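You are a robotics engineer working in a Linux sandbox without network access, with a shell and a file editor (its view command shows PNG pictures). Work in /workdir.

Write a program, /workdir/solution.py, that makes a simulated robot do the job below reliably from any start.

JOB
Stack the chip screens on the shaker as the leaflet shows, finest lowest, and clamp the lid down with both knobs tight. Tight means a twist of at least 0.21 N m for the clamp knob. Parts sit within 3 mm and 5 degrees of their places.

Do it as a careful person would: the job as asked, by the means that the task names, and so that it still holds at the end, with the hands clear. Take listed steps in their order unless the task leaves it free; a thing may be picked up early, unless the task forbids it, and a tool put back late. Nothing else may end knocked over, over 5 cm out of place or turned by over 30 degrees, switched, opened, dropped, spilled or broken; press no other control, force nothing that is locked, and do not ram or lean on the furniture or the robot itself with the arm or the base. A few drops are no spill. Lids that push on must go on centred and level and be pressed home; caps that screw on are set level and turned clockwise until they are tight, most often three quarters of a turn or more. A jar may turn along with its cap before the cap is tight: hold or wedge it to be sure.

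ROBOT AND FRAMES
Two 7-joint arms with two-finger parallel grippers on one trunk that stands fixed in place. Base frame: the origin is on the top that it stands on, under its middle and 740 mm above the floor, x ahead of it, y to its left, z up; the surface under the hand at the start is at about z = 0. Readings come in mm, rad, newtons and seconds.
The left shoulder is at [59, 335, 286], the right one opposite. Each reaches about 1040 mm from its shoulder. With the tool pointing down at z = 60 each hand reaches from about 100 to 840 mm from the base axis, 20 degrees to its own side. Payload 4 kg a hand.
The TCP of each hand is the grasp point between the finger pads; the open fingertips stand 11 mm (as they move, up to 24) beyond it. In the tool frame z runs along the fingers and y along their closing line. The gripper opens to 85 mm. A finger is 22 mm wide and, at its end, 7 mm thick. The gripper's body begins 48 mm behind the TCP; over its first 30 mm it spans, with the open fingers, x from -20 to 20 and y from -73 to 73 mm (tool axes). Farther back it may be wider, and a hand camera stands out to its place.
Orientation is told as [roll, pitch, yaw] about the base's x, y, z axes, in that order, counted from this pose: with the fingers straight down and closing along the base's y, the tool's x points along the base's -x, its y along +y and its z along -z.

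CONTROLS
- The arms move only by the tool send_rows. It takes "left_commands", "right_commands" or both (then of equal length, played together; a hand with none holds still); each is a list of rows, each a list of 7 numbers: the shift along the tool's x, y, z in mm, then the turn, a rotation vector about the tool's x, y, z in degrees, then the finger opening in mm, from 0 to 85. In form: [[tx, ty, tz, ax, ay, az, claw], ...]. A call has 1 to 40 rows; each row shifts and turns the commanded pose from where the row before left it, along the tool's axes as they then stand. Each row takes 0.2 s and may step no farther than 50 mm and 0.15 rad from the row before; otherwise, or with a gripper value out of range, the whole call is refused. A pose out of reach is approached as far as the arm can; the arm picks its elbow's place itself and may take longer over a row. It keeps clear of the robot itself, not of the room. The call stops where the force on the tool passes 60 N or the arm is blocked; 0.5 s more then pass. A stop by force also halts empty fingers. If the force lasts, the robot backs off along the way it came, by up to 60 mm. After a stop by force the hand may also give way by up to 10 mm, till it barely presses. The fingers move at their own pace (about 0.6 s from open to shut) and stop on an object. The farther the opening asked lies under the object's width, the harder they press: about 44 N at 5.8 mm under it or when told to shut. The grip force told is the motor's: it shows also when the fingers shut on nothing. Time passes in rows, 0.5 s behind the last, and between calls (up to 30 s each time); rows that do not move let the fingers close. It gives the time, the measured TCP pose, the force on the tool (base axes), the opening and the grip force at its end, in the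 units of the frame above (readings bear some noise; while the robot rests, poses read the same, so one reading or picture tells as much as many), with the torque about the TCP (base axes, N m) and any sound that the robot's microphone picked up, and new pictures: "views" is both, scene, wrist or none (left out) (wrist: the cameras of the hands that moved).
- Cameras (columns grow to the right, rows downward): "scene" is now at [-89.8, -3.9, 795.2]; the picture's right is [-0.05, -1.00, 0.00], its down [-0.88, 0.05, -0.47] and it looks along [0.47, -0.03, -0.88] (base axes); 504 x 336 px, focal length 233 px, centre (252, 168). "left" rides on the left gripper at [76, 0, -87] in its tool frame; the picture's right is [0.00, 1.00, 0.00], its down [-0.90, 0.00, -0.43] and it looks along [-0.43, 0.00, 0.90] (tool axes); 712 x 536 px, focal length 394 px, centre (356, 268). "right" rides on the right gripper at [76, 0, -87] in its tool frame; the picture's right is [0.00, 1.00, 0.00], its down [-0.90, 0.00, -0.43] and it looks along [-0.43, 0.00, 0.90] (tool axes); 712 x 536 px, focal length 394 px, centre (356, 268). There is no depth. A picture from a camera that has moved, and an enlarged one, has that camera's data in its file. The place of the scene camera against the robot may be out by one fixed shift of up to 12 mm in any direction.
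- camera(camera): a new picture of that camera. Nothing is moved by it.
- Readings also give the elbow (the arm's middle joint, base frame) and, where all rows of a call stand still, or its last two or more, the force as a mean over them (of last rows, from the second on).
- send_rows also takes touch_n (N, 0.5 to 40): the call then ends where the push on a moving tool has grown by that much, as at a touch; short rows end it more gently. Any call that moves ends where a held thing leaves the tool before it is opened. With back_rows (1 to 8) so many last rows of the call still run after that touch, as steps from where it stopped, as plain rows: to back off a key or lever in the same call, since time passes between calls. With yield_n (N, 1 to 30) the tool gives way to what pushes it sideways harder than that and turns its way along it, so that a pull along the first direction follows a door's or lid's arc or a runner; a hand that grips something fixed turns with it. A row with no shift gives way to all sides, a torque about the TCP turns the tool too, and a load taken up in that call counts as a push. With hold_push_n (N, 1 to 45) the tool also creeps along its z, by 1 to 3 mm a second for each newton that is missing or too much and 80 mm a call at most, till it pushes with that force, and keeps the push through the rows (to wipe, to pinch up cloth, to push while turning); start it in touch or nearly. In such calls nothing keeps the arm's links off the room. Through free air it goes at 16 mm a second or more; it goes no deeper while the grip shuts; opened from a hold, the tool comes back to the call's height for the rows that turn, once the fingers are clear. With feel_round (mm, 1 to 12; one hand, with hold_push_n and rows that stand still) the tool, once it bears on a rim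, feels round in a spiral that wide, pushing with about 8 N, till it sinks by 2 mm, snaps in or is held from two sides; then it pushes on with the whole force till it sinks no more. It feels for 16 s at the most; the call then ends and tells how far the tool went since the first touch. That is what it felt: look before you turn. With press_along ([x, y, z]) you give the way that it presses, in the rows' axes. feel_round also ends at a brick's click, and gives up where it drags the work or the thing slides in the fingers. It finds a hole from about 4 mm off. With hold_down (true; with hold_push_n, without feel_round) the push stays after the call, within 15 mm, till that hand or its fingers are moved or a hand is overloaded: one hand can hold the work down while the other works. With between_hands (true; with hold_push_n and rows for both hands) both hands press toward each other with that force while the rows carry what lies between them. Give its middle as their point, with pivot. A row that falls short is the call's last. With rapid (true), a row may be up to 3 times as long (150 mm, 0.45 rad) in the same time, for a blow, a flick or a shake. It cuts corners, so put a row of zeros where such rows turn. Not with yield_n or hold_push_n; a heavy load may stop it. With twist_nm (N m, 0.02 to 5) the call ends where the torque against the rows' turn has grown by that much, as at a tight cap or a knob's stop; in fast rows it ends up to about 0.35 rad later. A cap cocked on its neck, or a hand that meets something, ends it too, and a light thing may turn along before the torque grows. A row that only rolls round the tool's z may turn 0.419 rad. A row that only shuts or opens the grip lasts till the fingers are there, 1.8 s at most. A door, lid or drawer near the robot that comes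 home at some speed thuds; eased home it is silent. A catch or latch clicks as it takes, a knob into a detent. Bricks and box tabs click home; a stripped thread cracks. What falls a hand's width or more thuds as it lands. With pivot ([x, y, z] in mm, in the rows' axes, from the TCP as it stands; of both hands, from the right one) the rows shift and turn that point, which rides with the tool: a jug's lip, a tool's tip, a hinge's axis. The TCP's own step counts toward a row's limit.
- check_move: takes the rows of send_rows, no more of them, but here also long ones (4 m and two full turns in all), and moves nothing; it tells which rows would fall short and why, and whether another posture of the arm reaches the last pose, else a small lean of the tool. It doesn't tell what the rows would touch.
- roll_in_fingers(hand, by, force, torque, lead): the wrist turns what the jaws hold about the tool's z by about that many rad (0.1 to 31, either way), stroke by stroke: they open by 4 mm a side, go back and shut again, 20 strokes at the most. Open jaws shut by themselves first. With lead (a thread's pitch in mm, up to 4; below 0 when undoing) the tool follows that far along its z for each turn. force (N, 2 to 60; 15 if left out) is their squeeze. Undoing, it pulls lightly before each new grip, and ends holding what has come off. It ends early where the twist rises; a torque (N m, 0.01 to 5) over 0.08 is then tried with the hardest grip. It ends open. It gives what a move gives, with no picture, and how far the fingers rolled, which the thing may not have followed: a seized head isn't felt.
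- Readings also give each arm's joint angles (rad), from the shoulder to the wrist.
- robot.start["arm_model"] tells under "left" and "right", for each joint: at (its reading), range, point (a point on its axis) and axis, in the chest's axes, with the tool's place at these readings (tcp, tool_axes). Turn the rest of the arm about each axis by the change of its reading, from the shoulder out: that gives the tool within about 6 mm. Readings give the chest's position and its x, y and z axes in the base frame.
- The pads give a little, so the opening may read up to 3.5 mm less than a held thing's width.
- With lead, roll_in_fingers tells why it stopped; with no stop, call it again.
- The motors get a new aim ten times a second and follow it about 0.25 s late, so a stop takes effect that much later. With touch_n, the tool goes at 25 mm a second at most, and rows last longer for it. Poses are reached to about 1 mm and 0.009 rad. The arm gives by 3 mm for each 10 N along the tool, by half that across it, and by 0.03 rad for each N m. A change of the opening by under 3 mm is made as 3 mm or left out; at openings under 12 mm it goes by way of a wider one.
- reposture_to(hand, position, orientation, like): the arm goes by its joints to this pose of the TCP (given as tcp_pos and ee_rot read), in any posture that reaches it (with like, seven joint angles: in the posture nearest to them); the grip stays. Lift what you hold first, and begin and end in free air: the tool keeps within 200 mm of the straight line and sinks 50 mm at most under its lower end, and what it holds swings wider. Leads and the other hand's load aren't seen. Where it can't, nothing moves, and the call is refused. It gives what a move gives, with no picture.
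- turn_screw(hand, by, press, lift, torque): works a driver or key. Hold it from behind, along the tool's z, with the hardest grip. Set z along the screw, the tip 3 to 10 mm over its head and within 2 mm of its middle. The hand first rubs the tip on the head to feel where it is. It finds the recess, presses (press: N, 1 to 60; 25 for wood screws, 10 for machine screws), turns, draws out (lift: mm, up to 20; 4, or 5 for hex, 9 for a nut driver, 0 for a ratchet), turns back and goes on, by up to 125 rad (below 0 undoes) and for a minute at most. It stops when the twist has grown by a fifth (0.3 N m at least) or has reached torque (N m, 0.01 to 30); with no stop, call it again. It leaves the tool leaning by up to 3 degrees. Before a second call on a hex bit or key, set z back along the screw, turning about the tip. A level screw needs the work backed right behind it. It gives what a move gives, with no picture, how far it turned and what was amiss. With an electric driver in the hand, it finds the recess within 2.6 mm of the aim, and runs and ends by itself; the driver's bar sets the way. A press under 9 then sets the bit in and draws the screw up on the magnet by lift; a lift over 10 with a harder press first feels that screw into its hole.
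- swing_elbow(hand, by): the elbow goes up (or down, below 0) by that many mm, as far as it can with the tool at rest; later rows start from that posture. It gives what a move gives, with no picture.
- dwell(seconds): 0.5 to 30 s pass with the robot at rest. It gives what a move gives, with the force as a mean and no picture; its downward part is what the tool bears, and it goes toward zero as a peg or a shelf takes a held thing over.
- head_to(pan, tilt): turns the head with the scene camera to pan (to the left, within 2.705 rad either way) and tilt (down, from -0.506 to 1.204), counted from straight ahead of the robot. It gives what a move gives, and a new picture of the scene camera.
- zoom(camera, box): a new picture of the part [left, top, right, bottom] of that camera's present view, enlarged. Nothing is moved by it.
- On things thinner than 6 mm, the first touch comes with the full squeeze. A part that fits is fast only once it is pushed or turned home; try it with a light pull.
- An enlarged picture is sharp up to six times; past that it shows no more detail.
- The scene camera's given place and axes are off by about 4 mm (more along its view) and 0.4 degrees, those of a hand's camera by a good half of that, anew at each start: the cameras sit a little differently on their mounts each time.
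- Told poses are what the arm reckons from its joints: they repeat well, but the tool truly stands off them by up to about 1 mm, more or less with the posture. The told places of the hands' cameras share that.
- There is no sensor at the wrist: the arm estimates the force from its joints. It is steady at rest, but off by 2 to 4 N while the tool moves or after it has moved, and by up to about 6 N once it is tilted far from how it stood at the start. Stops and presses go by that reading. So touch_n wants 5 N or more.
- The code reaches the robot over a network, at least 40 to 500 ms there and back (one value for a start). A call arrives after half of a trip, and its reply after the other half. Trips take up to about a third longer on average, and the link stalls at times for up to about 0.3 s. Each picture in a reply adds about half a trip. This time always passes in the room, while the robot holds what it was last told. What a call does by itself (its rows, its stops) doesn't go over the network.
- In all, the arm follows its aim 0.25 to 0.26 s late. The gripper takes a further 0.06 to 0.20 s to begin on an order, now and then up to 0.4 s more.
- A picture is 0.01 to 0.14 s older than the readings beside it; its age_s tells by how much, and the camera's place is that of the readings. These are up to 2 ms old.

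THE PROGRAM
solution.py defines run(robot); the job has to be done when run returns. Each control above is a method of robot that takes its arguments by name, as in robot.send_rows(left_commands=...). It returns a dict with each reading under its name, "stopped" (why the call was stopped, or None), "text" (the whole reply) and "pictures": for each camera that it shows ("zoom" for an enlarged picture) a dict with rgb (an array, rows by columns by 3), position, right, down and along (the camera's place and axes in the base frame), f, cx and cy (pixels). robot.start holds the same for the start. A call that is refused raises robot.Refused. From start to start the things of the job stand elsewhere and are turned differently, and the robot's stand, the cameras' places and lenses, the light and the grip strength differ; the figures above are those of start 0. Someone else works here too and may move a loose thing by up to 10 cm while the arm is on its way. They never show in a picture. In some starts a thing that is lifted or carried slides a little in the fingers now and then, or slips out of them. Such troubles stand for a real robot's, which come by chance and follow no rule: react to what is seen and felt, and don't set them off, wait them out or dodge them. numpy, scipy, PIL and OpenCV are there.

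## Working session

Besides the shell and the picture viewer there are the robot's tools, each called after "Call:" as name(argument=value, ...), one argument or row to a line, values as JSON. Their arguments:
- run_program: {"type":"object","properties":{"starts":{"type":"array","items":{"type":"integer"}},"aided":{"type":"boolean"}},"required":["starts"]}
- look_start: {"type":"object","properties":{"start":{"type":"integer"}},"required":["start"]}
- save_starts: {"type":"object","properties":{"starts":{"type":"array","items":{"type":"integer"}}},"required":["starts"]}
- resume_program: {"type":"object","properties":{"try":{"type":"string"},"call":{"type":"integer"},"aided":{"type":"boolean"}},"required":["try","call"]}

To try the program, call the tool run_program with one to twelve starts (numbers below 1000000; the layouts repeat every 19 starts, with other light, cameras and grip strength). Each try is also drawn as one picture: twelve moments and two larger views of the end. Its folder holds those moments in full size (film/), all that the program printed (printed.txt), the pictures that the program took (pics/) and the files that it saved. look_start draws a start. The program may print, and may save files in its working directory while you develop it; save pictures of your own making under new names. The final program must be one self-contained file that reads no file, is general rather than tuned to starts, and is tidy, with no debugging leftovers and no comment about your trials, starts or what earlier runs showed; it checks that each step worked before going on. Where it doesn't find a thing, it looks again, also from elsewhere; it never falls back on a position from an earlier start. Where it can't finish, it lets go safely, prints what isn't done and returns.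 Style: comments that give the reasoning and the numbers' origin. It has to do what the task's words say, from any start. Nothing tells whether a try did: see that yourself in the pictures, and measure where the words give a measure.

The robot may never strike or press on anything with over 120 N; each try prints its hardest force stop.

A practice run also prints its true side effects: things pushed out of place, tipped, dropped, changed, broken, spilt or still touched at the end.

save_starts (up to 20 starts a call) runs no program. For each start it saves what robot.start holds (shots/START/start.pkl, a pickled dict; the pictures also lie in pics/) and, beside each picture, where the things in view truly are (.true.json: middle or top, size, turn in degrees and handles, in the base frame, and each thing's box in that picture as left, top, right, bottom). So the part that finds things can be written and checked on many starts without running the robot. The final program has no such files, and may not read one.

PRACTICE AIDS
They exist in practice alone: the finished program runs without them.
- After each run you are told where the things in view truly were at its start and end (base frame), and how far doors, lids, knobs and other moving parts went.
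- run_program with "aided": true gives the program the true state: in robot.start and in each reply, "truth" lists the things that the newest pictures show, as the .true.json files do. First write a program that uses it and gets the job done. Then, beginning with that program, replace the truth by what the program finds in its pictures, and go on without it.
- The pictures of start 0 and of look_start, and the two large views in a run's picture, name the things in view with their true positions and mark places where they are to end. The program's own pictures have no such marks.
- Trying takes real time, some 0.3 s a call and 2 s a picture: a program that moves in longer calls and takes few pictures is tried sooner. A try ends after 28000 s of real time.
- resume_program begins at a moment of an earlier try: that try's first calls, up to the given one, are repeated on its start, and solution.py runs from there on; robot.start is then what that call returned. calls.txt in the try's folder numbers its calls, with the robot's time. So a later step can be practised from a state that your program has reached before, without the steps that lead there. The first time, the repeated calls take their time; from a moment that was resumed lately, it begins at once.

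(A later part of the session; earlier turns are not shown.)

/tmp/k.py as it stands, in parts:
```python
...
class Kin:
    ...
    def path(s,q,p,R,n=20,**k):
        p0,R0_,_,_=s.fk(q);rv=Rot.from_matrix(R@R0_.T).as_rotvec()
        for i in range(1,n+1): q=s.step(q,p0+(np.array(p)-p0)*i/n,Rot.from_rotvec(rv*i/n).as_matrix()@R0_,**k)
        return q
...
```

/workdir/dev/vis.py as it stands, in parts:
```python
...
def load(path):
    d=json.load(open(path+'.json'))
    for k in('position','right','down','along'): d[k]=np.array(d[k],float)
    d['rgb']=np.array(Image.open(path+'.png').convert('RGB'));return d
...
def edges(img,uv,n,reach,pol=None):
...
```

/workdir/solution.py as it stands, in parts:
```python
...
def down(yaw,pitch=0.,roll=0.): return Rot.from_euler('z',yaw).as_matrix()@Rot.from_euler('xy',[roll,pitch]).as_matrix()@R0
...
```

View /workdir/pics/a.png

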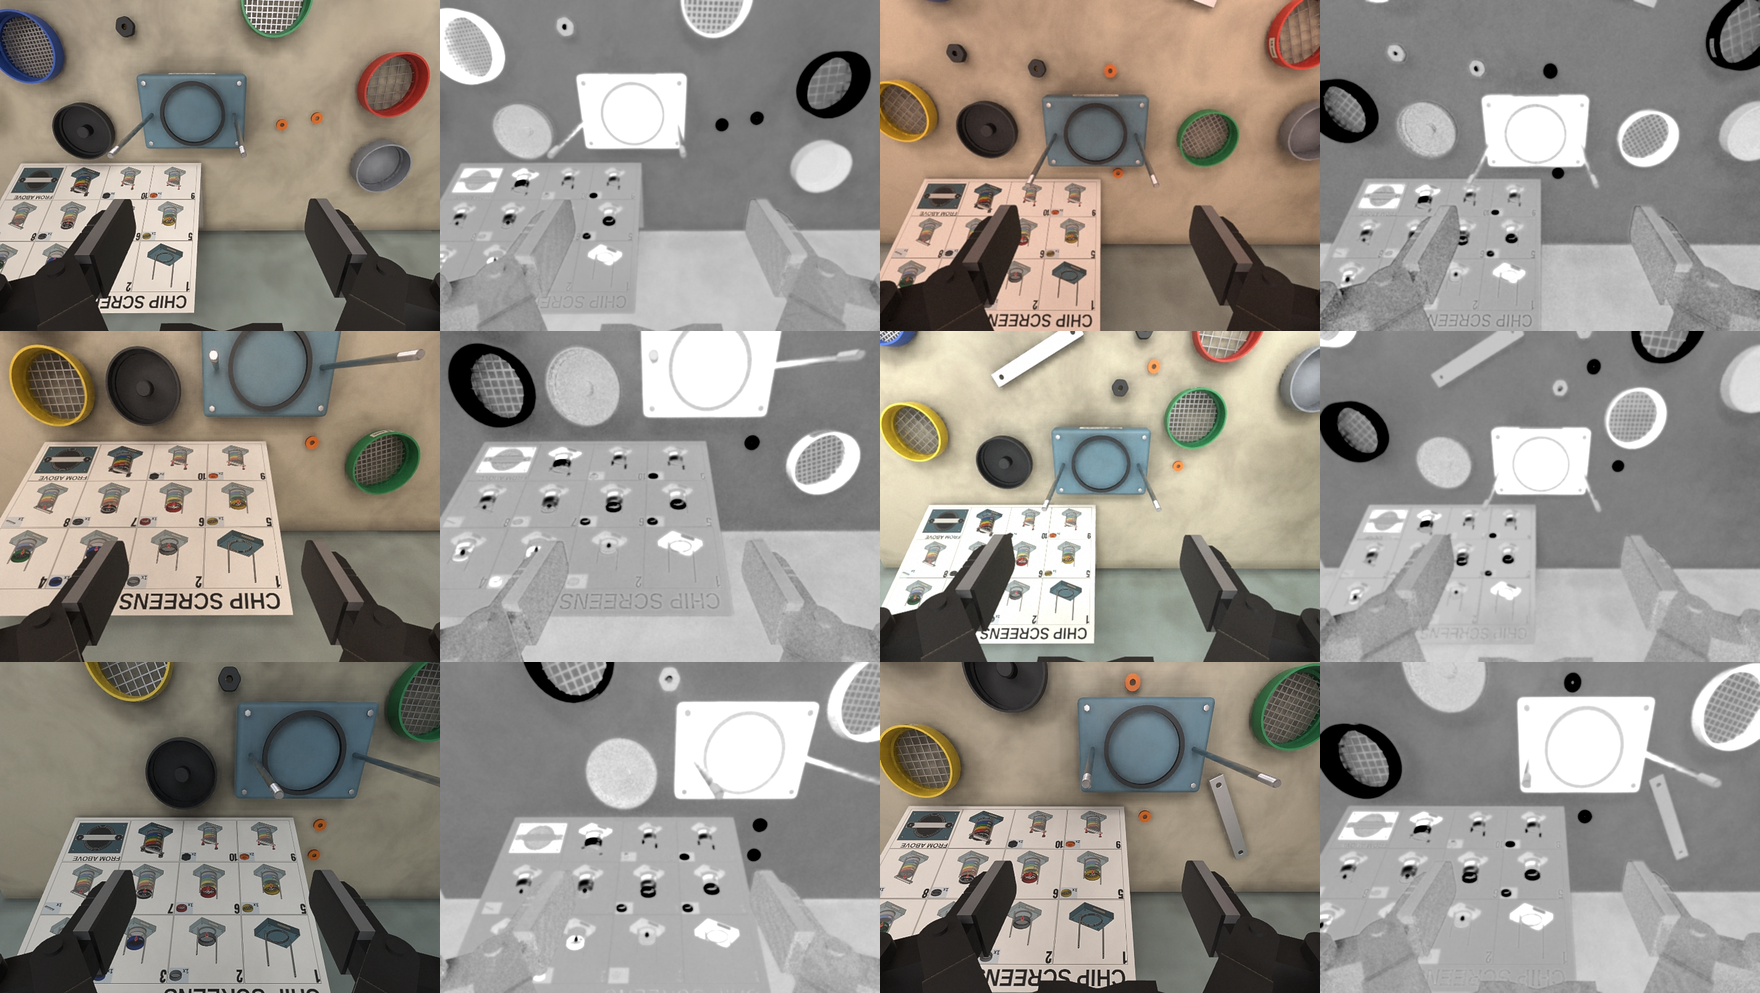

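```bash
mkdir -p /workdir/src; cd /workdir/src; cat > 1_geometry.py <<'EOF'
"""Stack the chip screens on the shaker as the leaflet shows, and clamp the lid down.

The leaflet's order: catch pan; blue, green, yellow and red screen (finest first, size
labels to the front); lid; clamp bar; two washers; two knobs.

The hand cameras find every part by its colour and fit its outline.  The right hand,
whose camera is first calibrated on the shaker, does all the fitting together.  A part
that it cannot take in a useful grip is first put down on a free spot, by either hand.
Each part is measured on the table, in the fingers and in its place.

Units are mm, rad, N and s; a pose is a 4 x 4 matrix in the base frame.
"""
import itertools
import math
from dataclasses import dataclass, field

import cv2
import numpy as np
from scipy.optimize import least_squares
from scipy.spatial.transform import Rotation

QUARTER = math.pi / 2
TURN = 2 * math.pi


class Setback(Exception):
    """A step did not work; it may be tried again."""


class GiveUp(Exception):
    """The job cannot be finished."""


# ---------------------------------------------------------------- poses

TOOL_DOWN = np.diag([-1.0, 1.0, -1.0])   # the tool's axes at roll = pitch = yaw = 0


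def rotation(vector):
    return cv2.Rodrigues(np.array(vector, float))[0]


def rotation_vector(matrix):
    return Rotation.from_matrix(matrix[:3, :3]).as_rotvec()


def pose(origin=(0, 0, 0), yaw=0.0, axes=None):
    out = np.eye(4)
    out[:3, :3] = rotation([0, 0, yaw]) if axes is None else axes
    out[:3, 3] = origin
    return out


def tool_pose(origin, yaw, lean=0.0):
    """Fingers down and camera looking toward yaw; lean tips the tool about its closing line."""
    return pose(origin, axes=rotation([0, 0, yaw]) @ rotation([0, lean, 0]) @ TOOL_DOWN)


def inverse(frame):
    return pose(-frame[:3, :3].T @ frame[:3, 3], axes=frame[:3, :3].T)


def carried(frame, points):
    return np.asarray(points, float) @ frame[:3, :3].T + frame[:3, 3]


def shifted(frame, shift):
    return pose(frame[:3, 3] + shift, axes=frame[:3, :3])


def raised(frame, by):
    return shifted(frame, (0, 0, by))


def heading(frame):
    """The yaw of a part or a tool, told by its y axis."""
    return math.atan2(-frame[0, 1], frame[1, 1])


def tilt(frame):
    return math.acos(np.clip(frame[2, 2], -1, 1))


def apart(a, b):
    """The distance of two poses, seen from above."""
    return math.dist(a[:2, 3], b[:2, 3])


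def wrapped(angle, period=TURN):
    return (angle + period / 2) % period - period / 2


def ramp(value, zero, one):
    return np.clip((value - zero) / (one - zero), 0, 1)


def circle(radius, z, count=48):
    angle = np.arange(count) * TURN / count
    return np.stack([radius * np.cos(angle), radius * np.sin(angle), np.full(count, z)], 1)


def block(xs, ys, zs):
    return np.array(list(itertools.product(xs, ys, zs)), float)


def hexagon(flats, corner, z):
    """A hexagon with rounded corners and two flats square to y."""
    middle = np.repeat(np.arange(6), 5) * TURN / 6
    normal = middle + np.tile(np.linspace(-1, 1, 5), 6) * TURN / 12
    reach = (flats / 2 - corner) / math.cos(TURN / 12)
    return np.stack([reach * np.cos(middle) + corner * np.cos(normal),
                     reach * np.sin(middle) + corner * np.sin(normal), np.full(30, z)], 1)


# ---------------------------------------------------------------- the parts
# Sizes are measured from calibrated close-ups.  A part's frame lies in the middle of its
# underside with z up; a screen's label faces its -x, and the bar lies along its y.

@dataclass(frozen=True, eq=False)
class Kind:
    name: str
    colour: str
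    shape: str            # ring, lid, bar, washer or knob
    radius: float         # of the footprint
    height: float
    outline: np.ndarray   # points whose convex hull is the silhouette
    count: int = 1
    labelled: bool = False


SKIRT = 8.0               # pan, screens and lid nest this deep in the rim below
WALL_RADIUS = 58.2        # the middle of the 3.5 mm wall of the pan and the screens
RING = np.vstack([circle(56, 0, 72), circle(60, SKIRT, 72), circle(60, 36, 72)])

PAN = Kind("catch pan", "grey", "ring", 60, 36, RING)
SCREENS = [Kind(colour + " screen", colour, "ring", 60, 36, RING, labelled=True)
           for colour in ("blue", "green", "yellow", "red")]
LID = Kind("lid", "black", "lid", 60, 30,
           np.vstack([circle(56, 0, 72), circle(60, SKIRT, 72), circle(60, 24, 72)]))
BAR = Kind("clamp bar", "metal", "bar", 99, 12,
           block((-13, 13), np.linspace(-98, 98, 15), (0, 12)))
WASHER = Kind("washer", "orange", "washer", 12, 6,
              np.vstack([circle(12, 0.2), circle(12, 5.8)]), count=2)
KNOB = Kind("knob", "black", "knob", 18, 20,
            np.vstack([circle(9, 0, 24), hexagon(30, 4, 7), hexagon(33, 5.5, 9),
                       hexagon(33, 5.5, 18), hexagon(30, 4, 20)]), count=2)
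KINDS = [PAN, *SCREENS, LID, BAR, WASHER, KNOB]

# The shaker's frame lies on the table under the seat ring; its label faces -x.
DECK = 40.0               # the top of its base
ROD_Y, ROD_TOP = 82.0, 244.0
SEAT_RING = np.vstack([circle(64, DECK, 72), circle(64, DECK + 8, 72)])
BOLTS = [np.vstack([circle(4.8, DECK + 2, 18), circle(4.8, DECK + 4, 18)]) + (x, y, 0)
         for x in (-60, 60) for y in (-90, 90)]
ROD_TIP = circle(4, ROD_TOP - 1, 24)
SHAKER = Kind("shaker", "teal", "shaker", 130, DECK,
              np.vstack([block((-75, 75), (-105, 105), (0, DECK - 3))]))
# The leaflet is an easel; its frame lies in the middle of the sheet's foot.
EASEL_DEPTH, EASEL_HEIGHT, EASEL_HALF = 193.0, 265.0, 210.0
LEAFLET = Kind("leaflet", "paper", "leaflet", EASEL_HALF, EASEL_HEIGHT,
               np.vstack([block([0], (-EASEL_HALF, EASEL_HALF), [0]),
                          block([EASEL_DEPTH], (-EASEL_HALF, EASEL_HALF), [EASEL_HEIGHT])]))


# ---------------------------------------------------------------- the gripper's bulk

CAMERA = np.array([76.0, 0.0, -87.0])   # in the tool's frame
WRIST = 310.0                           # from the TCP back to the wrist's pivot


def fingertip(opening):
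    """How far the tips stand beyond the TCP: they swing on 57 mm links, 11 (open) to 24."""
    return math.sqrt(57.0 ** 2 - (opening / 2 - 5) ** 2) - 32.7


def finger_spheres(opening):
    """Rows of x, y, z and radius that cover the fingers and their links (tool frame)."""
    gap, tip = opening / 2, fingertip(opening)
    knuckle = np.array([gap + 19, tip - 52])
    link = np.array([55 + opening / 12, -63 - opening * 0.28])
    one = [(x, gap + 4, tip - 4, 4) for x in (-7, 0, 7)]
    for x in (-6, 6):
        one += [(x, gap + 7, tip - back, 7) for back in (13, 24, 35)]
        one += [(x, *(knuckle + share * (link - knuckle)), 14) for share in (0, 0.5, 1)]
        one += [(x, gap / 2 + 8, tip / 2 - 58, 14)]
    one = np.array(one)
    return np.vstack([one, one * (1, -1, 1, 1)])


BODY_SPHERES = np.array(
    [(0, -22, -70, 24), (0, 22, -70, 24), (-42, 0, -100, 22)]        # housing
    + [(0, 0, -z, 41) for z in range(110, 290, 35)] + [(0, 0, -WRIST, 55)]   # wrist
    + [(82, 0, -102, 26), (55, 0, -112, 12)]                         # camera and strut
    + [(55, y, -152, 24) for y in (-28, 0, 28)], float)              # the wrist's module
EOF
cat > 2_vision.py <<'EOF'


# ---------------------------------------------------------------- pictures

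CELL = 2.0                                    # of the maps seen from above
MAP_ORIGIN, MAP_SHAPE = (-100.0, -950.0), (450, 900)   # rows run along x, columns along y
MAP_TO_BASE = np.array([[0, CELL, MAP_ORIGIN[0]], [CELL, 0, MAP_ORIGIN[1]], [0, 0, 1]])


def table_tint(chroma, lightness, guess):
    """The table's chroma and lightness in a picture: the mode near a guess, or the commonest."""
    lit = lightness > math.log(60)
    chroma, lightness = chroma[lit], lightness[lit]
    if guess is None:
        counts, cools, greens = np.histogram2d(*chroma.T, bins=(40, 20),
                                               range=((-0.75, 0.05), (-0.2, 0.2)))
        counts = cv2.GaussianBlur(counts, (0, 0), 1)
        # The leaflet and the wall may fill as much of the picture, but both are cooler.
        peaks = np.argwhere((counts == cv2.dilate(counts, np.ones((5, 5))))
                            & (counts > 0.4 * counts.max()))
        guess = np.array([cools[peaks[0, 0]], greens[peaks[0, 1]]]) + 0.01
    tint = guess
    for width in (0.07, 0.06, 0.05, 0.04, 0.04):
        near = np.linalg.norm(chroma - tint, axis=1) < width
        if near.sum() < 100:
            return guess, float(np.percentile(lightness, 75)) if len(lightness) else 5.0
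        tint = np.median(chroma[near], 0)
    return tint, float(np.percentile(lightness[near], 60))


class Picture:
    """A hand camera's picture, with its colours told apart relative to the table's.

    Ratios of the channels, as differences of logarithms, stay the same in shadow, and
    taking the table's away removes the camera's colour cast and exposure.
    """

    def __init__(self, data, mount=np.eye(4), tint=None):
        axes = np.stack([data["right"], data["down"], data["along"]], 1)
        self.told = pose(data["position"], axes=Rotation.from_matrix(axes).as_matrix())
        self.frame = self.told @ mount
        self.focal = data["f"]
        self.centre = np.array([data["cx"], data["cy"]]) - 0.5   # pixel middles are whole
        self.rgb = cv2.GaussianBlur(np.asarray(data["rgb"], np.float32), (0, 0), 0.8)
        red, green, blue = cv2.split(np.log(self.rgb + 4))
        chroma = np.dstack([blue - red, green - (red + blue) / 2])
        lightness = (red + green + blue) / 3
        self.tint, level = table_tint(chroma[::4, ::4], lightness[::4, ::4], tint)
        self.cool, self.green = cv2.split((chroma - self.tint).astype(np.float32))
        self.light = lightness - np.float32(level)
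        self.clear = np.ones(self.light.shape, np.float32)   # 0 where the robot is in the way
        self.classes = {}

    def colour(self, name):
        """How well each pixel fits a colour, 0 to 1."""
        if name not in self.classes:
            self.classes[name] = self._classify(name).astype(np.float32)
        return self.classes[name]

    def _classify(self, name):
        cool, green, light = self.cool, self.green, self.light
        if name == "table":
            return ramp(np.hypot(cool, green), 0.085, 0.055) * ramp(light, -1.2, -0.9)
        if name == "bare":
            return 1 - self.colour("teal")
        # Grey things are 0.2 cooler and 0.04 less green than the beige table.
        hues = {"red": (208, 24, 0.6), "orange": (176, 18, 0.6), "yellow": (157, 17, 0.6),
                "green": (66, 32, 0.3), "blue": (-14, 24, 0.5), "teal": (14, 26, 0.24)}
        if name in hues:
            hue, spread, strength = hues[name]
            off = np.abs(wrapped(np.degrees(np.arctan2(green + 0.04, cool - 0.2)) - hue, 360))
            return (ramp(off, spread + 4, spread - 4)
                    * ramp(np.hypot(cool - 0.2, green + 0.04), 0.75 * strength, 1.1 * strength))
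        neutral = (ramp(cool, 0.04, 0.09) * ramp(cool, 0.48, 0.38)
                   * ramp(np.abs(green + 0.04), 0.16, 0.10))
        if name == "black":   # the chroma of very dark pixels is mostly noise
            very_dark = ramp(light, -1.1, -1.4) * ramp(np.hypot(cool - 0.2, green), 0.6, 0.4)
            return np.maximum(neutral * ramp(light, -0.3, -0.5), very_dark)
        darkest = {"grey": -1.1, "metal": -0.9, "paper": -0.15}[name]
        return neutral * ramp(light, darkest - 0.3, darkest + 0.1)

    def project(self, points, frame=None):
        """Pixels and depths of base-frame points."""
        frame = self.frame if frame is None else frame
        local = (points - frame[:3, 3]) @ frame[:3, :3]
        depth = np.maximum(local[..., 2], 5.0)
        return self.centre + self.focal * local[..., :2] / depth[..., None], depth

    def at(self, image, pixels):
        """Values at a two-dimensional array of pixels; 0 outside the picture."""
        pixels = np.clip(pixels, -9, 9000).astype(np.float32)
        return cv2.remap(image, pixels[..., 0], pixels[..., 1], cv2.INTER_LINEAR)

    def on(self, image, points):
        return self.at(image, self.project(points)[0][None])[0]

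    def hide(self, spheres):
        """Mark what these spheres (rows of x, y, z, radius) cover as not to be seen."""
        for *centre, radius in spheres:
            sight = np.array(centre) - self.frame[:3, 3]
            distance = np.linalg.norm(sight)
            if sight @ self.frame[:3, 2] < 0.3 * distance or distance < radius + 5:
                continue
            across = np.linalg.svd(sight[None])[2][1:]
            rim = centre + circle(radius / math.sqrt(1 - (radius / distance) ** 2), 0, 14)[:, :2] @ across
            cv2.fillConvexPoly(self.clear, self.project(rim)[0].clip(-4e3, 4e3).astype(np.int32), 0)

    def from_above(self, image, z):
        """The picture as a map of the level plane at height z."""
        axes, origin = self.frame[:3, :3], self.frame[:3, 3]
        lens = np.array([[self.focal, 0, self.centre[0]], [0, self.focal, self.centre[1]], [0, 0, 1]])
        plane = axes.T @ np.array([[1, 0, -origin[0]], [0, 1, -origin[1]], [0, 0, z - origin[2]]])
        # Rays flatter than 20 degrees show the table too coarsely, or not at all.
        rows, columns = np.ogrid[:MAP_SHAPE[0], :MAP_SHAPE[1]]
        x, y = MAP_ORIGIN[0] + CELL * rows - origin[0], MAP_ORIGIN[1] + CELL * columns - origin[1]
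        steep = x ** 2 + y ** 2 < (2.7 * (origin[2] - z)) ** 2
        ahead = x * plane[2, 0] + y * plane[2, 1] + axes[2, 2] * (z - origin[2]) > 0
        return (steep & ahead) * cv2.warpPerspective(
            image, lens @ plane @ MAP_TO_BASE, MAP_SHAPE[::-1],
            flags=cv2.INTER_LINEAR | cv2.WARP_INVERSE_MAP)


# ---------------------------------------------------------------- fitting outlines

def silhouette(picture, points):
    """Points spread along the outline of a convex body, their pixels and outward normals."""
    pixels = picture.project(points)[0]
    order = cv2.convexHull(pixels.astype(np.float32), returnPoints=False)[:, 0]
    after = np.roll(order, -1)
    sides = pixels[after] - pixels[order]
    lengths = np.linalg.norm(sides, axis=1) + 1e-9
    ends = np.cumsum(lengths)
    count = int(np.clip(ends[-1] / 3, 16, 240))
    along = (np.arange(count) + 0.5) * ends[-1] / count
    side = np.searchsorted(ends, along)
    share = 1 - (ends[side] - along) / lengths[side]
    spots = points[order[side]] + share[:, None] * (points[after[side]] - points[order[side]])
    seen = picture.project(spots)[0]
    normals = sides[side, ::-1] * (1, -1) / lengths[side, None]
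    normals *= np.sign(np.sum(normals * (seen - seen.mean(0))))
    return spots, seen, normals


def find_edges(picture, colour, pixels, normals, reach):
    """Look along each normal for the step out of the colour.

    The colour tells which step is meant, the plain contrast tells just where it lies.
    Gives the offsets in pixels, where one was found, and where the view was clear.
    """
    steps = np.arange(-reach - 2.5, reach + 2.6, 0.5)
    lines = pixels[:, None] + steps[None, :, None] * normals[:, None]
    rgb = picture.at(picture.rgb, lines)
    member = picture.at(picture.colour(colour), lines)
    clear = picture.at(picture.clear, lines) > 0.99
    contrast = np.linalg.norm(rgb[:, 6:-4] - rgb[:, 4:-6], axis=2)
    leaves = np.clip(member[:, :-10] - member[:, 10:], 0, 1) * clear[:, :-10] * clear[:, 10:]
    steps = steps[5:-5]
    score = np.sqrt(contrast) * leaves * (1 - 0.3 * np.abs(steps) / reach)
    row, best = np.arange(len(pixels))[:, None], score.argmax(1)[:, None]
    found = (leaves[row, best] > 0.3) & (contrast[row, best] > 4)
    close = np.clip(best + np.arange(-3, 4), 1, len(steps) - 2)
    peak = close[row, contrast[row, close].argmax(1)[:, None]]
    before, here, after = (contrast[row, peak + k] for k in (-1, 0, 1))
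    between = np.clip((before - after) / np.minimum(before - 2 * here + after, -1e-6) / 2, -1, 1)
    middle = clear.shape[1] // 2
    return (steps[peak] + between / 2)[:, 0], found[:, 0], clear[:, middle - 5] & clear[:, middle + 5]


@dataclass
class Fit:
    pose: np.ndarray
    support: float      # the share of the outline in clear view that has an edge right on it
    in_view: float      # the share of the outline that is in clear view
    on_table: float     # the share of that with bare table just outside
    error: float        # of the edges, mm


def fit_outline(picture, kind, start, freedom, about=None, reach=10.0):
    """Move a pose until the part's silhouette lies on the picture's edges.

    freedom: how far the pose may be off along and about the axes of the frame `about`
    (the part's own if None).  reach: how far off the outline may lie at first, mm.
    """
    about = start if about is None else about
    freedom, change, now = np.array(freedom, float), np.zeros(6), start
    for share in (1, 0.8, 0.6, 0.4, 0.25, 0.15, 0, 0):
        spots, pixels, normals = silhouette(picture, carried(now, kind.outline))
        depth = picture.project(spots)[1]
        scale = picture.focal / np.median(depth)
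        window = max(2.5, round(share * reach * scale))
        offsets, found, _ = find_edges(picture, kind.colour, pixels, normals, window)
        if found.sum() < 8:
            break
        # How each pixel moves along its normal with a small shift and turn of the part.
        lateral = np.column_stack([normals * picture.focal, -np.sum(normals * (pixels - picture.centre), 1)])
        pull = (lateral / depth[:, None]) @ picture.frame[:3, :3].T @ about[:3, :3]
        lever = carried(inverse(about), spots) - change[:3]
        slopes = (np.hstack([pull, np.cross(lever, pull)]) * freedom)[found]
        offsets, step = offsets[found], np.zeros(6)
        for tolerance in window * np.array([1, 0.5, 0.25, 0.2]):
            weight = 1 / (1 + ((offsets - slopes @ step) / tolerance) ** 2) ** 2
            # Neighbouring edges err alike, so some 10 of them count as one of 0.3 pixels.
            weighted = slopes.T * weight
            step = np.linalg.solve(weighted @ slopes + np.eye(6),
                                   weighted @ offsets - change / np.maximum(freedom, 1e-9))
        change = change + step * freedom
        now = about @ pose(change[:3], axes=rotation(change[3:])) @ inverse(about) @ start
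    return judge(picture, kind, now)


def judge(picture, kind, where):
    spots, pixels, normals = silhouette(picture, carried(where, kind.outline))
    scale = picture.focal / np.median(picture.project(spots)[1])
    offsets, found, clear = find_edges(picture, kind.colour, pixels, normals, max(3, round(2 * scale)))
    close = found & clear & (np.abs(offsets) < max(1.2, 0.7 * scale))
    outside = picture.at(picture.colour("table"), (pixels + normals * (4 + scale))[None])[0]
    seen = max(clear.sum(), 1)
    error = math.sqrt(np.mean(offsets[close] ** 2)) / scale if close.any() else 9.0
    return Fit(where, close.sum() / seen, clear.mean(), float(outside[clear].sum() / seen), error)


def fit_lying(picture, kind, start, reach=8.0):
    """Fit a thing that lies flat: only its place and, if its outline shows that, its yaw."""
    freedom = (30, 30, 0, 0, 0, 0 if kind.shape in ("ring", "lid", "washer") else 0.4)
    turns = (-0.35, 0, 0.35) if kind is KNOB else (0,)
    fits = [fit_outline(picture, kind, start @ pose(yaw=turn), freedom, reach=reach) for turn in turns]
    return max(fits, key=lambda fit: fit.support - fit.error / 3)


# ---------------------------------------------------------------- finding things

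def stencils(kind, yaw):
    """Weights, seen from above, for where a thing's colour should be and where it should not."""
    half = int((kind.radius + 40) / CELL)
    rows, columns = np.mgrid[-half:half + 1, -half:half + 1] * CELL
    x = rows * math.cos(yaw) + columns * math.sin(yaw)
    y = np.abs(columns * math.cos(yaw) - rows * math.sin(yaw))
    if kind is LEAFLET:
        inside = (x > 3) & (x < 30) & (y < EASEL_HALF - 4)
        outside = ((x > -18) & (x < -3) & (y < EASEL_HALF)
                   | (x > 0) & (x < 30) & (y > EASEL_HALF + 10) & (y < EASEL_HALF + 40))
    elif kind in (BAR, SHAKER):
        beyond = np.maximum(np.abs(x) - kind.outline[:, 0].max(), y - kind.outline[:, 1].max())
        inside, outside = (beyond < -3) & (beyond > -20), (beyond > 6) & (beyond < 16)
    else:
        beyond = np.hypot(x, y) - kind.radius
        depth = 5 if kind.labelled else 7 if kind is WASHER else kind.radius
        inside, outside = (beyond < -0.5) & (beyond > -depth), (beyond > 3) & (beyond < 9)
    return [(part / part.sum()).astype(np.float32) for part in (inside, outside)]


def detect(picture, kind, floor=0.0):
    """All things of a kind that lie flat at this height, best first."""
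    signed = (picture.colour(kind.colour) - 0.5) * picture.clear
    top = picture.from_above(signed, floor + (0 if kind is LEAFLET else kind.outline[:, 2].max()))
    # Just outside a thing, either the plane of its top or that of its foot shows the ground.
    around = np.minimum(top, picture.from_above(signed, floor))
    occupied = np.argwhere(top > 0.2)
    if len(occupied) < 10:
        return []
    low = np.maximum(occupied.min(0) - 30, 0)
    window = tuple(slice(a, b) for a, b in zip(low, occupied.max(0) + 30))
    yaws = {BAR: range(-90, 90, 10), SHAKER: range(-45, 46, 9), LEAFLET: range(-12, 13, 3)}
    yaws = np.radians(yaws.get(kind, [0]))
    scores = np.array([sum(sign * cv2.filter2D(image[window], -1, weights, borderType=cv2.BORDER_CONSTANT)
                           for sign, image, weights in zip((1, -1), (top, around), stencils(kind, yaw)))
                       for yaw in yaws])
    best, fits = scores.max(0), []
    for _ in range(kind.count + 3):
        row, column = np.unravel_index(best.argmax(), best.shape)
        if best[row, column] < 0.38:
            break
        cv2.circle(best, (int(column), int(row)), int(min(kind.radius, 60) / CELL), -1, -1)
        place = MAP_ORIGIN + CELL * (low + (row, column))
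        fit = fit_lying(picture, kind, pose((*place, floor), yaws[scores[:, row, column].argmax()]))
        if believable(picture, kind, fit) and all(apart(fit.pose, other.pose) > 15 for other in fits):
            fits.append(fit)
    return sorted(fits, key=lambda fit: -fit.support * fit.in_view)


def believable(picture, kind, fit):
    if kind is LEAFLET:
        return fit.support > 0.4 and fit.in_view > 0.25 and fit.on_table > 0.25
    if fit.support < 0.6 or fit.in_view < 0.5 or fit.on_table < 0.35:
        return False
    if kind in (PAN, LID):
        # Both are colourless and of a size, but the lid is far darker.
        inside = carried(fit.pose, np.vstack([circle(25, 15), circle(40, 15)]))
        light = picture.on(picture.light, inside)[picture.on(picture.clear, inside) > 0.99]
        return len(light) > 10 and (np.median(light) < -0.85) == (kind is LID)
    return True


def mesh_turn(picture, where):
    """By how much a screen's wires are turned against its pose (+-45 degrees), or None."""
    grid = np.mgrid[-46:46:0.4, -46:46:0.4].transpose(1, 2, 0)
    spots = np.dstack([grid, np.full(grid.shape[:2], 7.0)])
    eye = carried(inverse(where), picture.frame[:3, 3])
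    at_rim = spots + (eye - spots) * (36 - 7) / (eye[2] - 7)
    pixels = picture.project(carried(where, spots))[0]
    usable = ((np.linalg.norm(grid, axis=2) < 45) & (np.linalg.norm(at_rim[..., :2], axis=2) < 54)
              & (picture.at(picture.clear, pixels) > 0.99))
    usable = cv2.erode(usable.astype(np.uint8), np.ones((7, 7))) > 0
    if usable.mean() < 0.1:
        return None
    image = picture.at(picture.light, pixels)
    image = (image - cv2.GaussianBlur(image, (0, 0), 8)) * cv2.GaussianBlur(usable * 1.0, (0, 0), 2) * usable
    # The wires make a cross in the spectrum; fourfold angles bring its four arms together.
    power = np.abs(np.fft.fft2(image, (512, 512))) ** 2
    along, across = np.meshgrid(*[np.fft.fftfreq(512, 0.4)] * 2, indexing="ij")
    band = (np.hypot(along, across) > 1 / 22) & (np.hypot(along, across) < 1 / 3)
    weight = power[band] ** 2
    mean = np.sum(weight * np.exp(4j * np.arctan2(across, along)[band])) / weight.sum()
    return np.angle(mean) / 4 if abs(mean) > 0.6 else None


def label_signs(picture, kind, where):
    """For each quarter turn from the pose's -x: the label is there (1), is not (-1), unseen (0)."""
    angle, z = (a.ravel() for a in np.meshgrid(np.linspace(-0.24, 0.24, 15), np.linspace(18, 26, 5)))
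    patch = np.stack([-60 * np.cos(angle), 60 * np.sin(angle), z], 1)
    signs = []
    for quarter in range(4):
        side = where @ pose(yaw=quarter * QUARTER)
        sight = carried(inverse(side), picture.frame[:3, 3]) - (-60, 0, 22)
        spots = carried(side, patch)
        # The 15 mm high label must show at least some 6 pixels high.
        size = 15 * picture.focal * -sight[0] / (sight @ sight)
        if size < 6 or -sight[0] < 0.25 * np.linalg.norm(sight) or picture.on(picture.clear, spots).mean() < 0.8:
            signs.append(0)
            continue
        # Whatever hides the wall also hides the band under the label's place.
        below = carried(side, patch * (1, 1, 0) + (0, 0, 10.5))
        plain, band = (picture.on(picture.colour(kind.colour), p).mean() for p in (spots, below))
        signs.append(-1 if plain > 0.85 else 1 if plain < 0.35 and band > 0.4 else 0)
    return np.array(signs)
EOF
cat > /workdir/dev/lib.py <<'EOF'
import sys,json,glob,pickle,types,time
import numpy as np
from PIL import Image
src=''.join(open(f).read() for f in sorted(glob.glob('/workdir/src/[0-9]_*.py')))
S=types.ModuleType('S');sys.modules['S']=S;exec(compile(src,'solution.py','exec'),S.__dict__)
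globals().update({k:v for k,v in S.__dict__.items() if not k.startswith('__')})
np.set_printoptions(precision=2,suppress=True,linewidth=170)
def raw(path):
    d=json.load(open(path+'.json'))
    for k in('position','right','down','along'): d[k]=np.array(d[k],float)
    d['rgb']=np.array(Image.open(path+'.png').convert('RGB'));return d
CAM_IN_TOOL=pose(CAMERA,axes=Rotation.from_matrix(np.array([[0,1,0],[-.9023,0,-.4311],[-.4311,0,.9023]]).T).as_matrix())
def pic(d,w=85,mount=np.eye(4),tint=None):
    p=Picture(raw(d) if isinstance(d,str) else d,mount,tint);p.tool=p.told@inverse(CAM_IN_TOOL)
    if w is not None:
        s=np.vstack([finger_spheres(w),BODY_SPHERES[:2]]);p.hide(np.column_stack([carried(p.tool,s[:,:3]),s[:,3]+1]))
    return p
def overlay(p,items,out,scale=1,crop=None):
    im=p.rgb.copy();im[p.clear<.5]=im[p.clear<.5]*.7+(60,0,60);im=cv2.resize(im,None,fx=scale,fy=scale,interpolation=cv2.INTER_CUBIC).clip(0,255).astype(np.uint8)
    for k,T in items:
        pts=k.outline if hasattr(k,'outline') else k
        for u,v in (silhouette(p,carried(T,pts))[1]+.5)*scale:
            if abs(u)<5e3 and abs(v)<5e3: cv2.circle(im,(int(u),int(v)),1 if scale>1 else 0,(255,0,255),-1)
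    if crop: im=im[crop[1]*scale:crop[3]*scale,crop[0]*scale:crop[2]*scale]
    Image.fromarray(im).save(out)
TRUE={'catch pan':'catch pan','lid':'screen lid','washer':'nylon washer','knob':'clamp knob'}
EOF
cat > /tmp/d.py <<'EOF'
import sys;sys.path.insert(0,'/workdir/dev')
from lib import *
t0=time.time();errs=[]
for s in range(19):
    st=pickle.load(open(f'/workdir/shots/{s}/start.pkl','rb'))
    for side in('left','right'):
        p=pic(st['pictures'][side]);T=json.load(open(f'/workdir/shots/{s}/pics/000_{side}.true.json'))['things'];out=[];items=[]
        for k in KINDS+[SHAKER,LEAFLET]:
            fits=detect(p,k);tr=[t for t in T if t['name']==TRUE.get(k.name,k.name)];items+=[(k,f.pose) for f in fits]
            if k in(SHAKER,LEAFLET):
                out+=['%s %s %.0f s%.2f v%.2f'%(k.name,f.pose[:2,3].round(),np.degrees(heading(f.pose)),f.support,f.in_view) for f in fits];continue
            for f in fits:
                d=min([math.dist(t['centre'][:2],f.pose[:2,3]) for t in tr]+[999]);errs.append((d,f.support,f.on_table))
                if d>8: out.append('FALSE %s %s s%.2f v%.2f t%.2f'%(k.name,f.pose[:2,3].round(),f.support,f.in_view,f.on_table))
            for t in tr:
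                if not any(math.dist(t['centre'][:2],f.pose[:2,3])<8 for f in fits):
                    f=fit_lying(p,k,pose((*t['centre'][:2],0),np.radians(t['yaw']+90*(k is BAR))))
                    if f.in_view>.6: out.append('MISS %s s%.2f v%.2f t%.2f'%(k.name,f.support,f.in_view,f.on_table))
        print(s,side[0],p.tint,' | '.join(out));overlay(p,items,f'/tmp/o{s}{side[0]}.png')
print(time.time()-t0,np.percentile(np.array(errs),[0,5,50,95,100],axis=0))
EOF
python3 /tmp/d.py
```

```text
0 l [-0.3   0.03] MISS catch pan s0.58 v1.00 t0.99
0 r [-0.22  0.04] FALSE catch pan [497. 385.] s0.66 v1.00 t1.00 | MISS catch pan s0.64 v1.00 t1.00 | leaflet [ 539. -236.] -0 s0.72 v0.63 | leaflet [ 539. -310.] 0 s0.52 v0.45
1 l [-0.19  0.04] FALSE clamp bar [756. 552.] s0.60 v0.62 t0.60
1 r [-0.21  0.03] MISS lid s0.46 v1.00 t0.99 | shaker [ 413. -186.] -0 s0.83 v1.00 | leaflet [ 538. -380.] -0 s0.50 v0.55 | leaflet [ 538. -457.] -0 s0.43 v0.55 | leaflet [ 538. -326.] -0 s0.49 v0.43
2 l [-0.18  0.02] FALSE clamp bar [ 256. -113.] s0.61 v1.00 t0.93 | leaflet [ 539. -222.] -0 s0.49 v0.28
2 r [-0.12  0.01] FALSE catch pan [518. 318.] s0.67 v1.00 t1.00 | MISS catch pan s0.65 v1.00 t1.00 | MISS lid s0.61 v1.00 t1.00 | leaflet [ 540. -304.] -0 s0.41 v0.67 | leaflet [ 540. -364.] -0 s0.44 v0.53
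3 l [-0.23  0.04] MISS green screen s0.56 v0.61 t0.97
3 r [-0.23  0.03] MISS lid s0.55 v1.00 t0.94 | leaflet [ 539. -188.] 0 s0.76 v0.57 | leaflet [ 539. -262.] 0 s0.51 v0.42
4 l [-0.25  0.02] MISS catch pan s0.57 v1.00 t1.00
4 r [-0.15  0.01] FALSE clamp bar [278.  76.] s0.60 v1.00 t0.93 | leaflet [ 538. -209.] 1 s0.77 v0.55 | leaflet [ 539. -285.] 1 s0.50 v0.42
5 l [-0.3   0.02] MISS catch pan s0.55 v1.00 t1.00 | FALSE lid [ 450. -213.] s0.71 v0.79 t0.92 | MISS lid s0.70 v0.79 t0.94 | FALSE clamp bar [755. 774.] s0.67 v0.56 t0.69 | leaflet [ 540. -126.] -0 s0.42 v0.38
5 r [-0.25  0.02] MISS knob s0.54 v1.00 t1.00 | MISS knob s0.57 v1.00 t1.00 | leaflet [ 543. -182.] -0 s0.68 v0.51 | leaflet [ 543. -258.] -0 s0.54 v0.42 | leaflet [ 543. -124.] -0 s0.42 v0.49 | leaflet [543. -84.] -0 s0.49 v0.40
6 l [-0.23  0.03] 
6 r [-0.34 -0.  ] leaflet [ 526. -462.] 2 s0.56 v0.46 | leaflet [ 529. -537.] 2 s0.43 v0.52 | leaflet [ 524. -405.] 2 s0.43 v0.48
7 l [-0.21  0.03] MISS catch pan s0.59 v1.00 t1.00 | MISS green screen s0.52 v1.00 t1.00
7 r [-0.4 -0. ] FALSE yellow screen [ 372. -569.] s0.79 v0.72 t0.97 | MISS yellow screen s0.92 v0.69 t0.96 | MISS knob s0.61 v1.00 t1.00 | MISS knob s0.61 v1.00 t1.00 | leaflet [ 540. -380.] -0 s0.76 v0.57 | leaflet [ 540. -456.] -0 s0.47 v0.48
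8 l [-0.27  0.03] 
8 r [-0.24  0.03] MISS catch pan s0.66 v1.00 t0.98 | MISS knob s1.00 v0.62 t1.00
9 l [-0.29  0.04] leaflet [707. 398.] 0 s0.59 v0.31 | leaflet [706. 520.] 0 s0.56 v0.31
9 r [-0.31  0.03] MISS lid s0.45 v1.00 t1.00 | shaker [366.  62.] 0 s0.89 v0.62 | leaflet [ 491. -209.] 0 s0.44 v0.54
10 l [-0.34  0.03] 
10 r [-0.3   0.04] MISS lid s0.56 v1.00 t1.00 | shaker [414. -85.] 0 s0.66 v1.00 | leaflet [ 541. -300.] 0 s0.49 v0.51 | leaflet [ 541. -360.] 0 s0.54 v0.42 | leaflet [ 541. -229.] 0 s0.40 v0.55
11 l [-0.2   0.01] leaflet [ 539. -287.] -0 s0.84 v0.26 | leaflet [ 539. -220.] -0 s0.42 v0.39
11 r [-0.4  -0.01] MISS catch pan s0.60 v0.68 t1.00 | FALSE clamp bar [ 226. -377.] s0.63 v1.00 t0.94 | leaflet [ 538. -282.] -0 s0.69 v0.45 | leaflet [ 539. -222.] -0 s0.57 v0.33 | leaflet [ 539. -168.] -0 s0.45 v0.37
12 l [-0.09  0.03] MISS catch pan s0.54 v1.00 t1.00
12 r [-0.14  0.02] MISS lid s0.55 v1.00 t1.00 | leaflet [ 540. -300.] -0 s0.50 v0.52 | leaflet [ 540. -360.] -0 s0.52 v0.42 | leaflet [ 540. -189.] -0 s0.43 v0.49
13 l [-0.27  0.03] FALSE clamp bar [759. 564.] s0.71 v0.51 t0.71
13 r [-0.18  0.05] FALSE catch pan [247. 231.] s0.78 v0.52 t0.99 | leaflet [ 534. -411.] 0 s0.66 v0.67 | leaflet [ 534. -486.] 0 s0.43 v0.55
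14 l [-0.22  0.03] MISS green screen s0.41 v1.00 t0.93
14 r [-0.23  0.03] leaflet [ 542. -132.] 0 s0.74 v0.49 | leaflet [ 543. -208.] 0 s0.58 v0.38 | leaflet [542. -73.] 0 s0.41 v0.46 | leaflet [542. -15.] 0 s0.47 v0.32
15 l [-0.2   0.02] MISS green screen s0.53 v1.00 t0.99
15 r [-0.14  0.03] MISS catch pan s0.59 v1.00 t1.00 | MISS lid s0.57 v1.00 t0.91 | shaker [364. -86.] 1 s0.76 v0.63 | leaflet [ 486. -273.] -0 s0.80 v0.51 | leaflet [ 485. -321.] -0 s0.52 v0.44
16 l [-0.15  0.02] shaker [ 413. -283.] 0 s0.69 v1.00 | leaflet [ 505. -405.] -4 s0.72 v0.30
16 r [-0.19  0.01] MISS catch pan s0.68 v0.61 t1.00 | leaflet [ 504. -405.] -4 s0.56 v0.53
17 l [-0.21  0.05] MISS green screen s0.55 v0.63 t0.87 | shaker [ 414. -402.] -1 s0.91 v0.61
17 r [-0.15  0.04] MISS lid s0.50 v1.00 t1.00 | shaker [ 415. -382.] 0 s0.81 v1.00 | leaflet [ 541. -577.] 0 s0.54 v0.47 | leaflet [ 541. -653.] -0 s0.44 v0.55 | leaflet [ 541. -509.] 0 s0.51 v0.37
18 l [-0.18  0.03] MISS clamp bar s0.54 v1.00 t1.00
18 r [-0.22  0.03] MISS clamp bar s0.48 v1.00 t1.00 | leaflet [ 524. -317.] -0 s0.72 v0.51 | leaflet [ 523. -393.] -0 s0.53 v0.40 | leaflet [ 524. -219.] -0 s0.43 v0.48
54.05420541763306 [[  0.23   0.6    0.4 ]
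 [  0.67   0.63   0.8 ]
 [  3.09   0.84   1.  ]
 [  8.65   1.     1.  ]
 [999.     1.     1.  ]]
```

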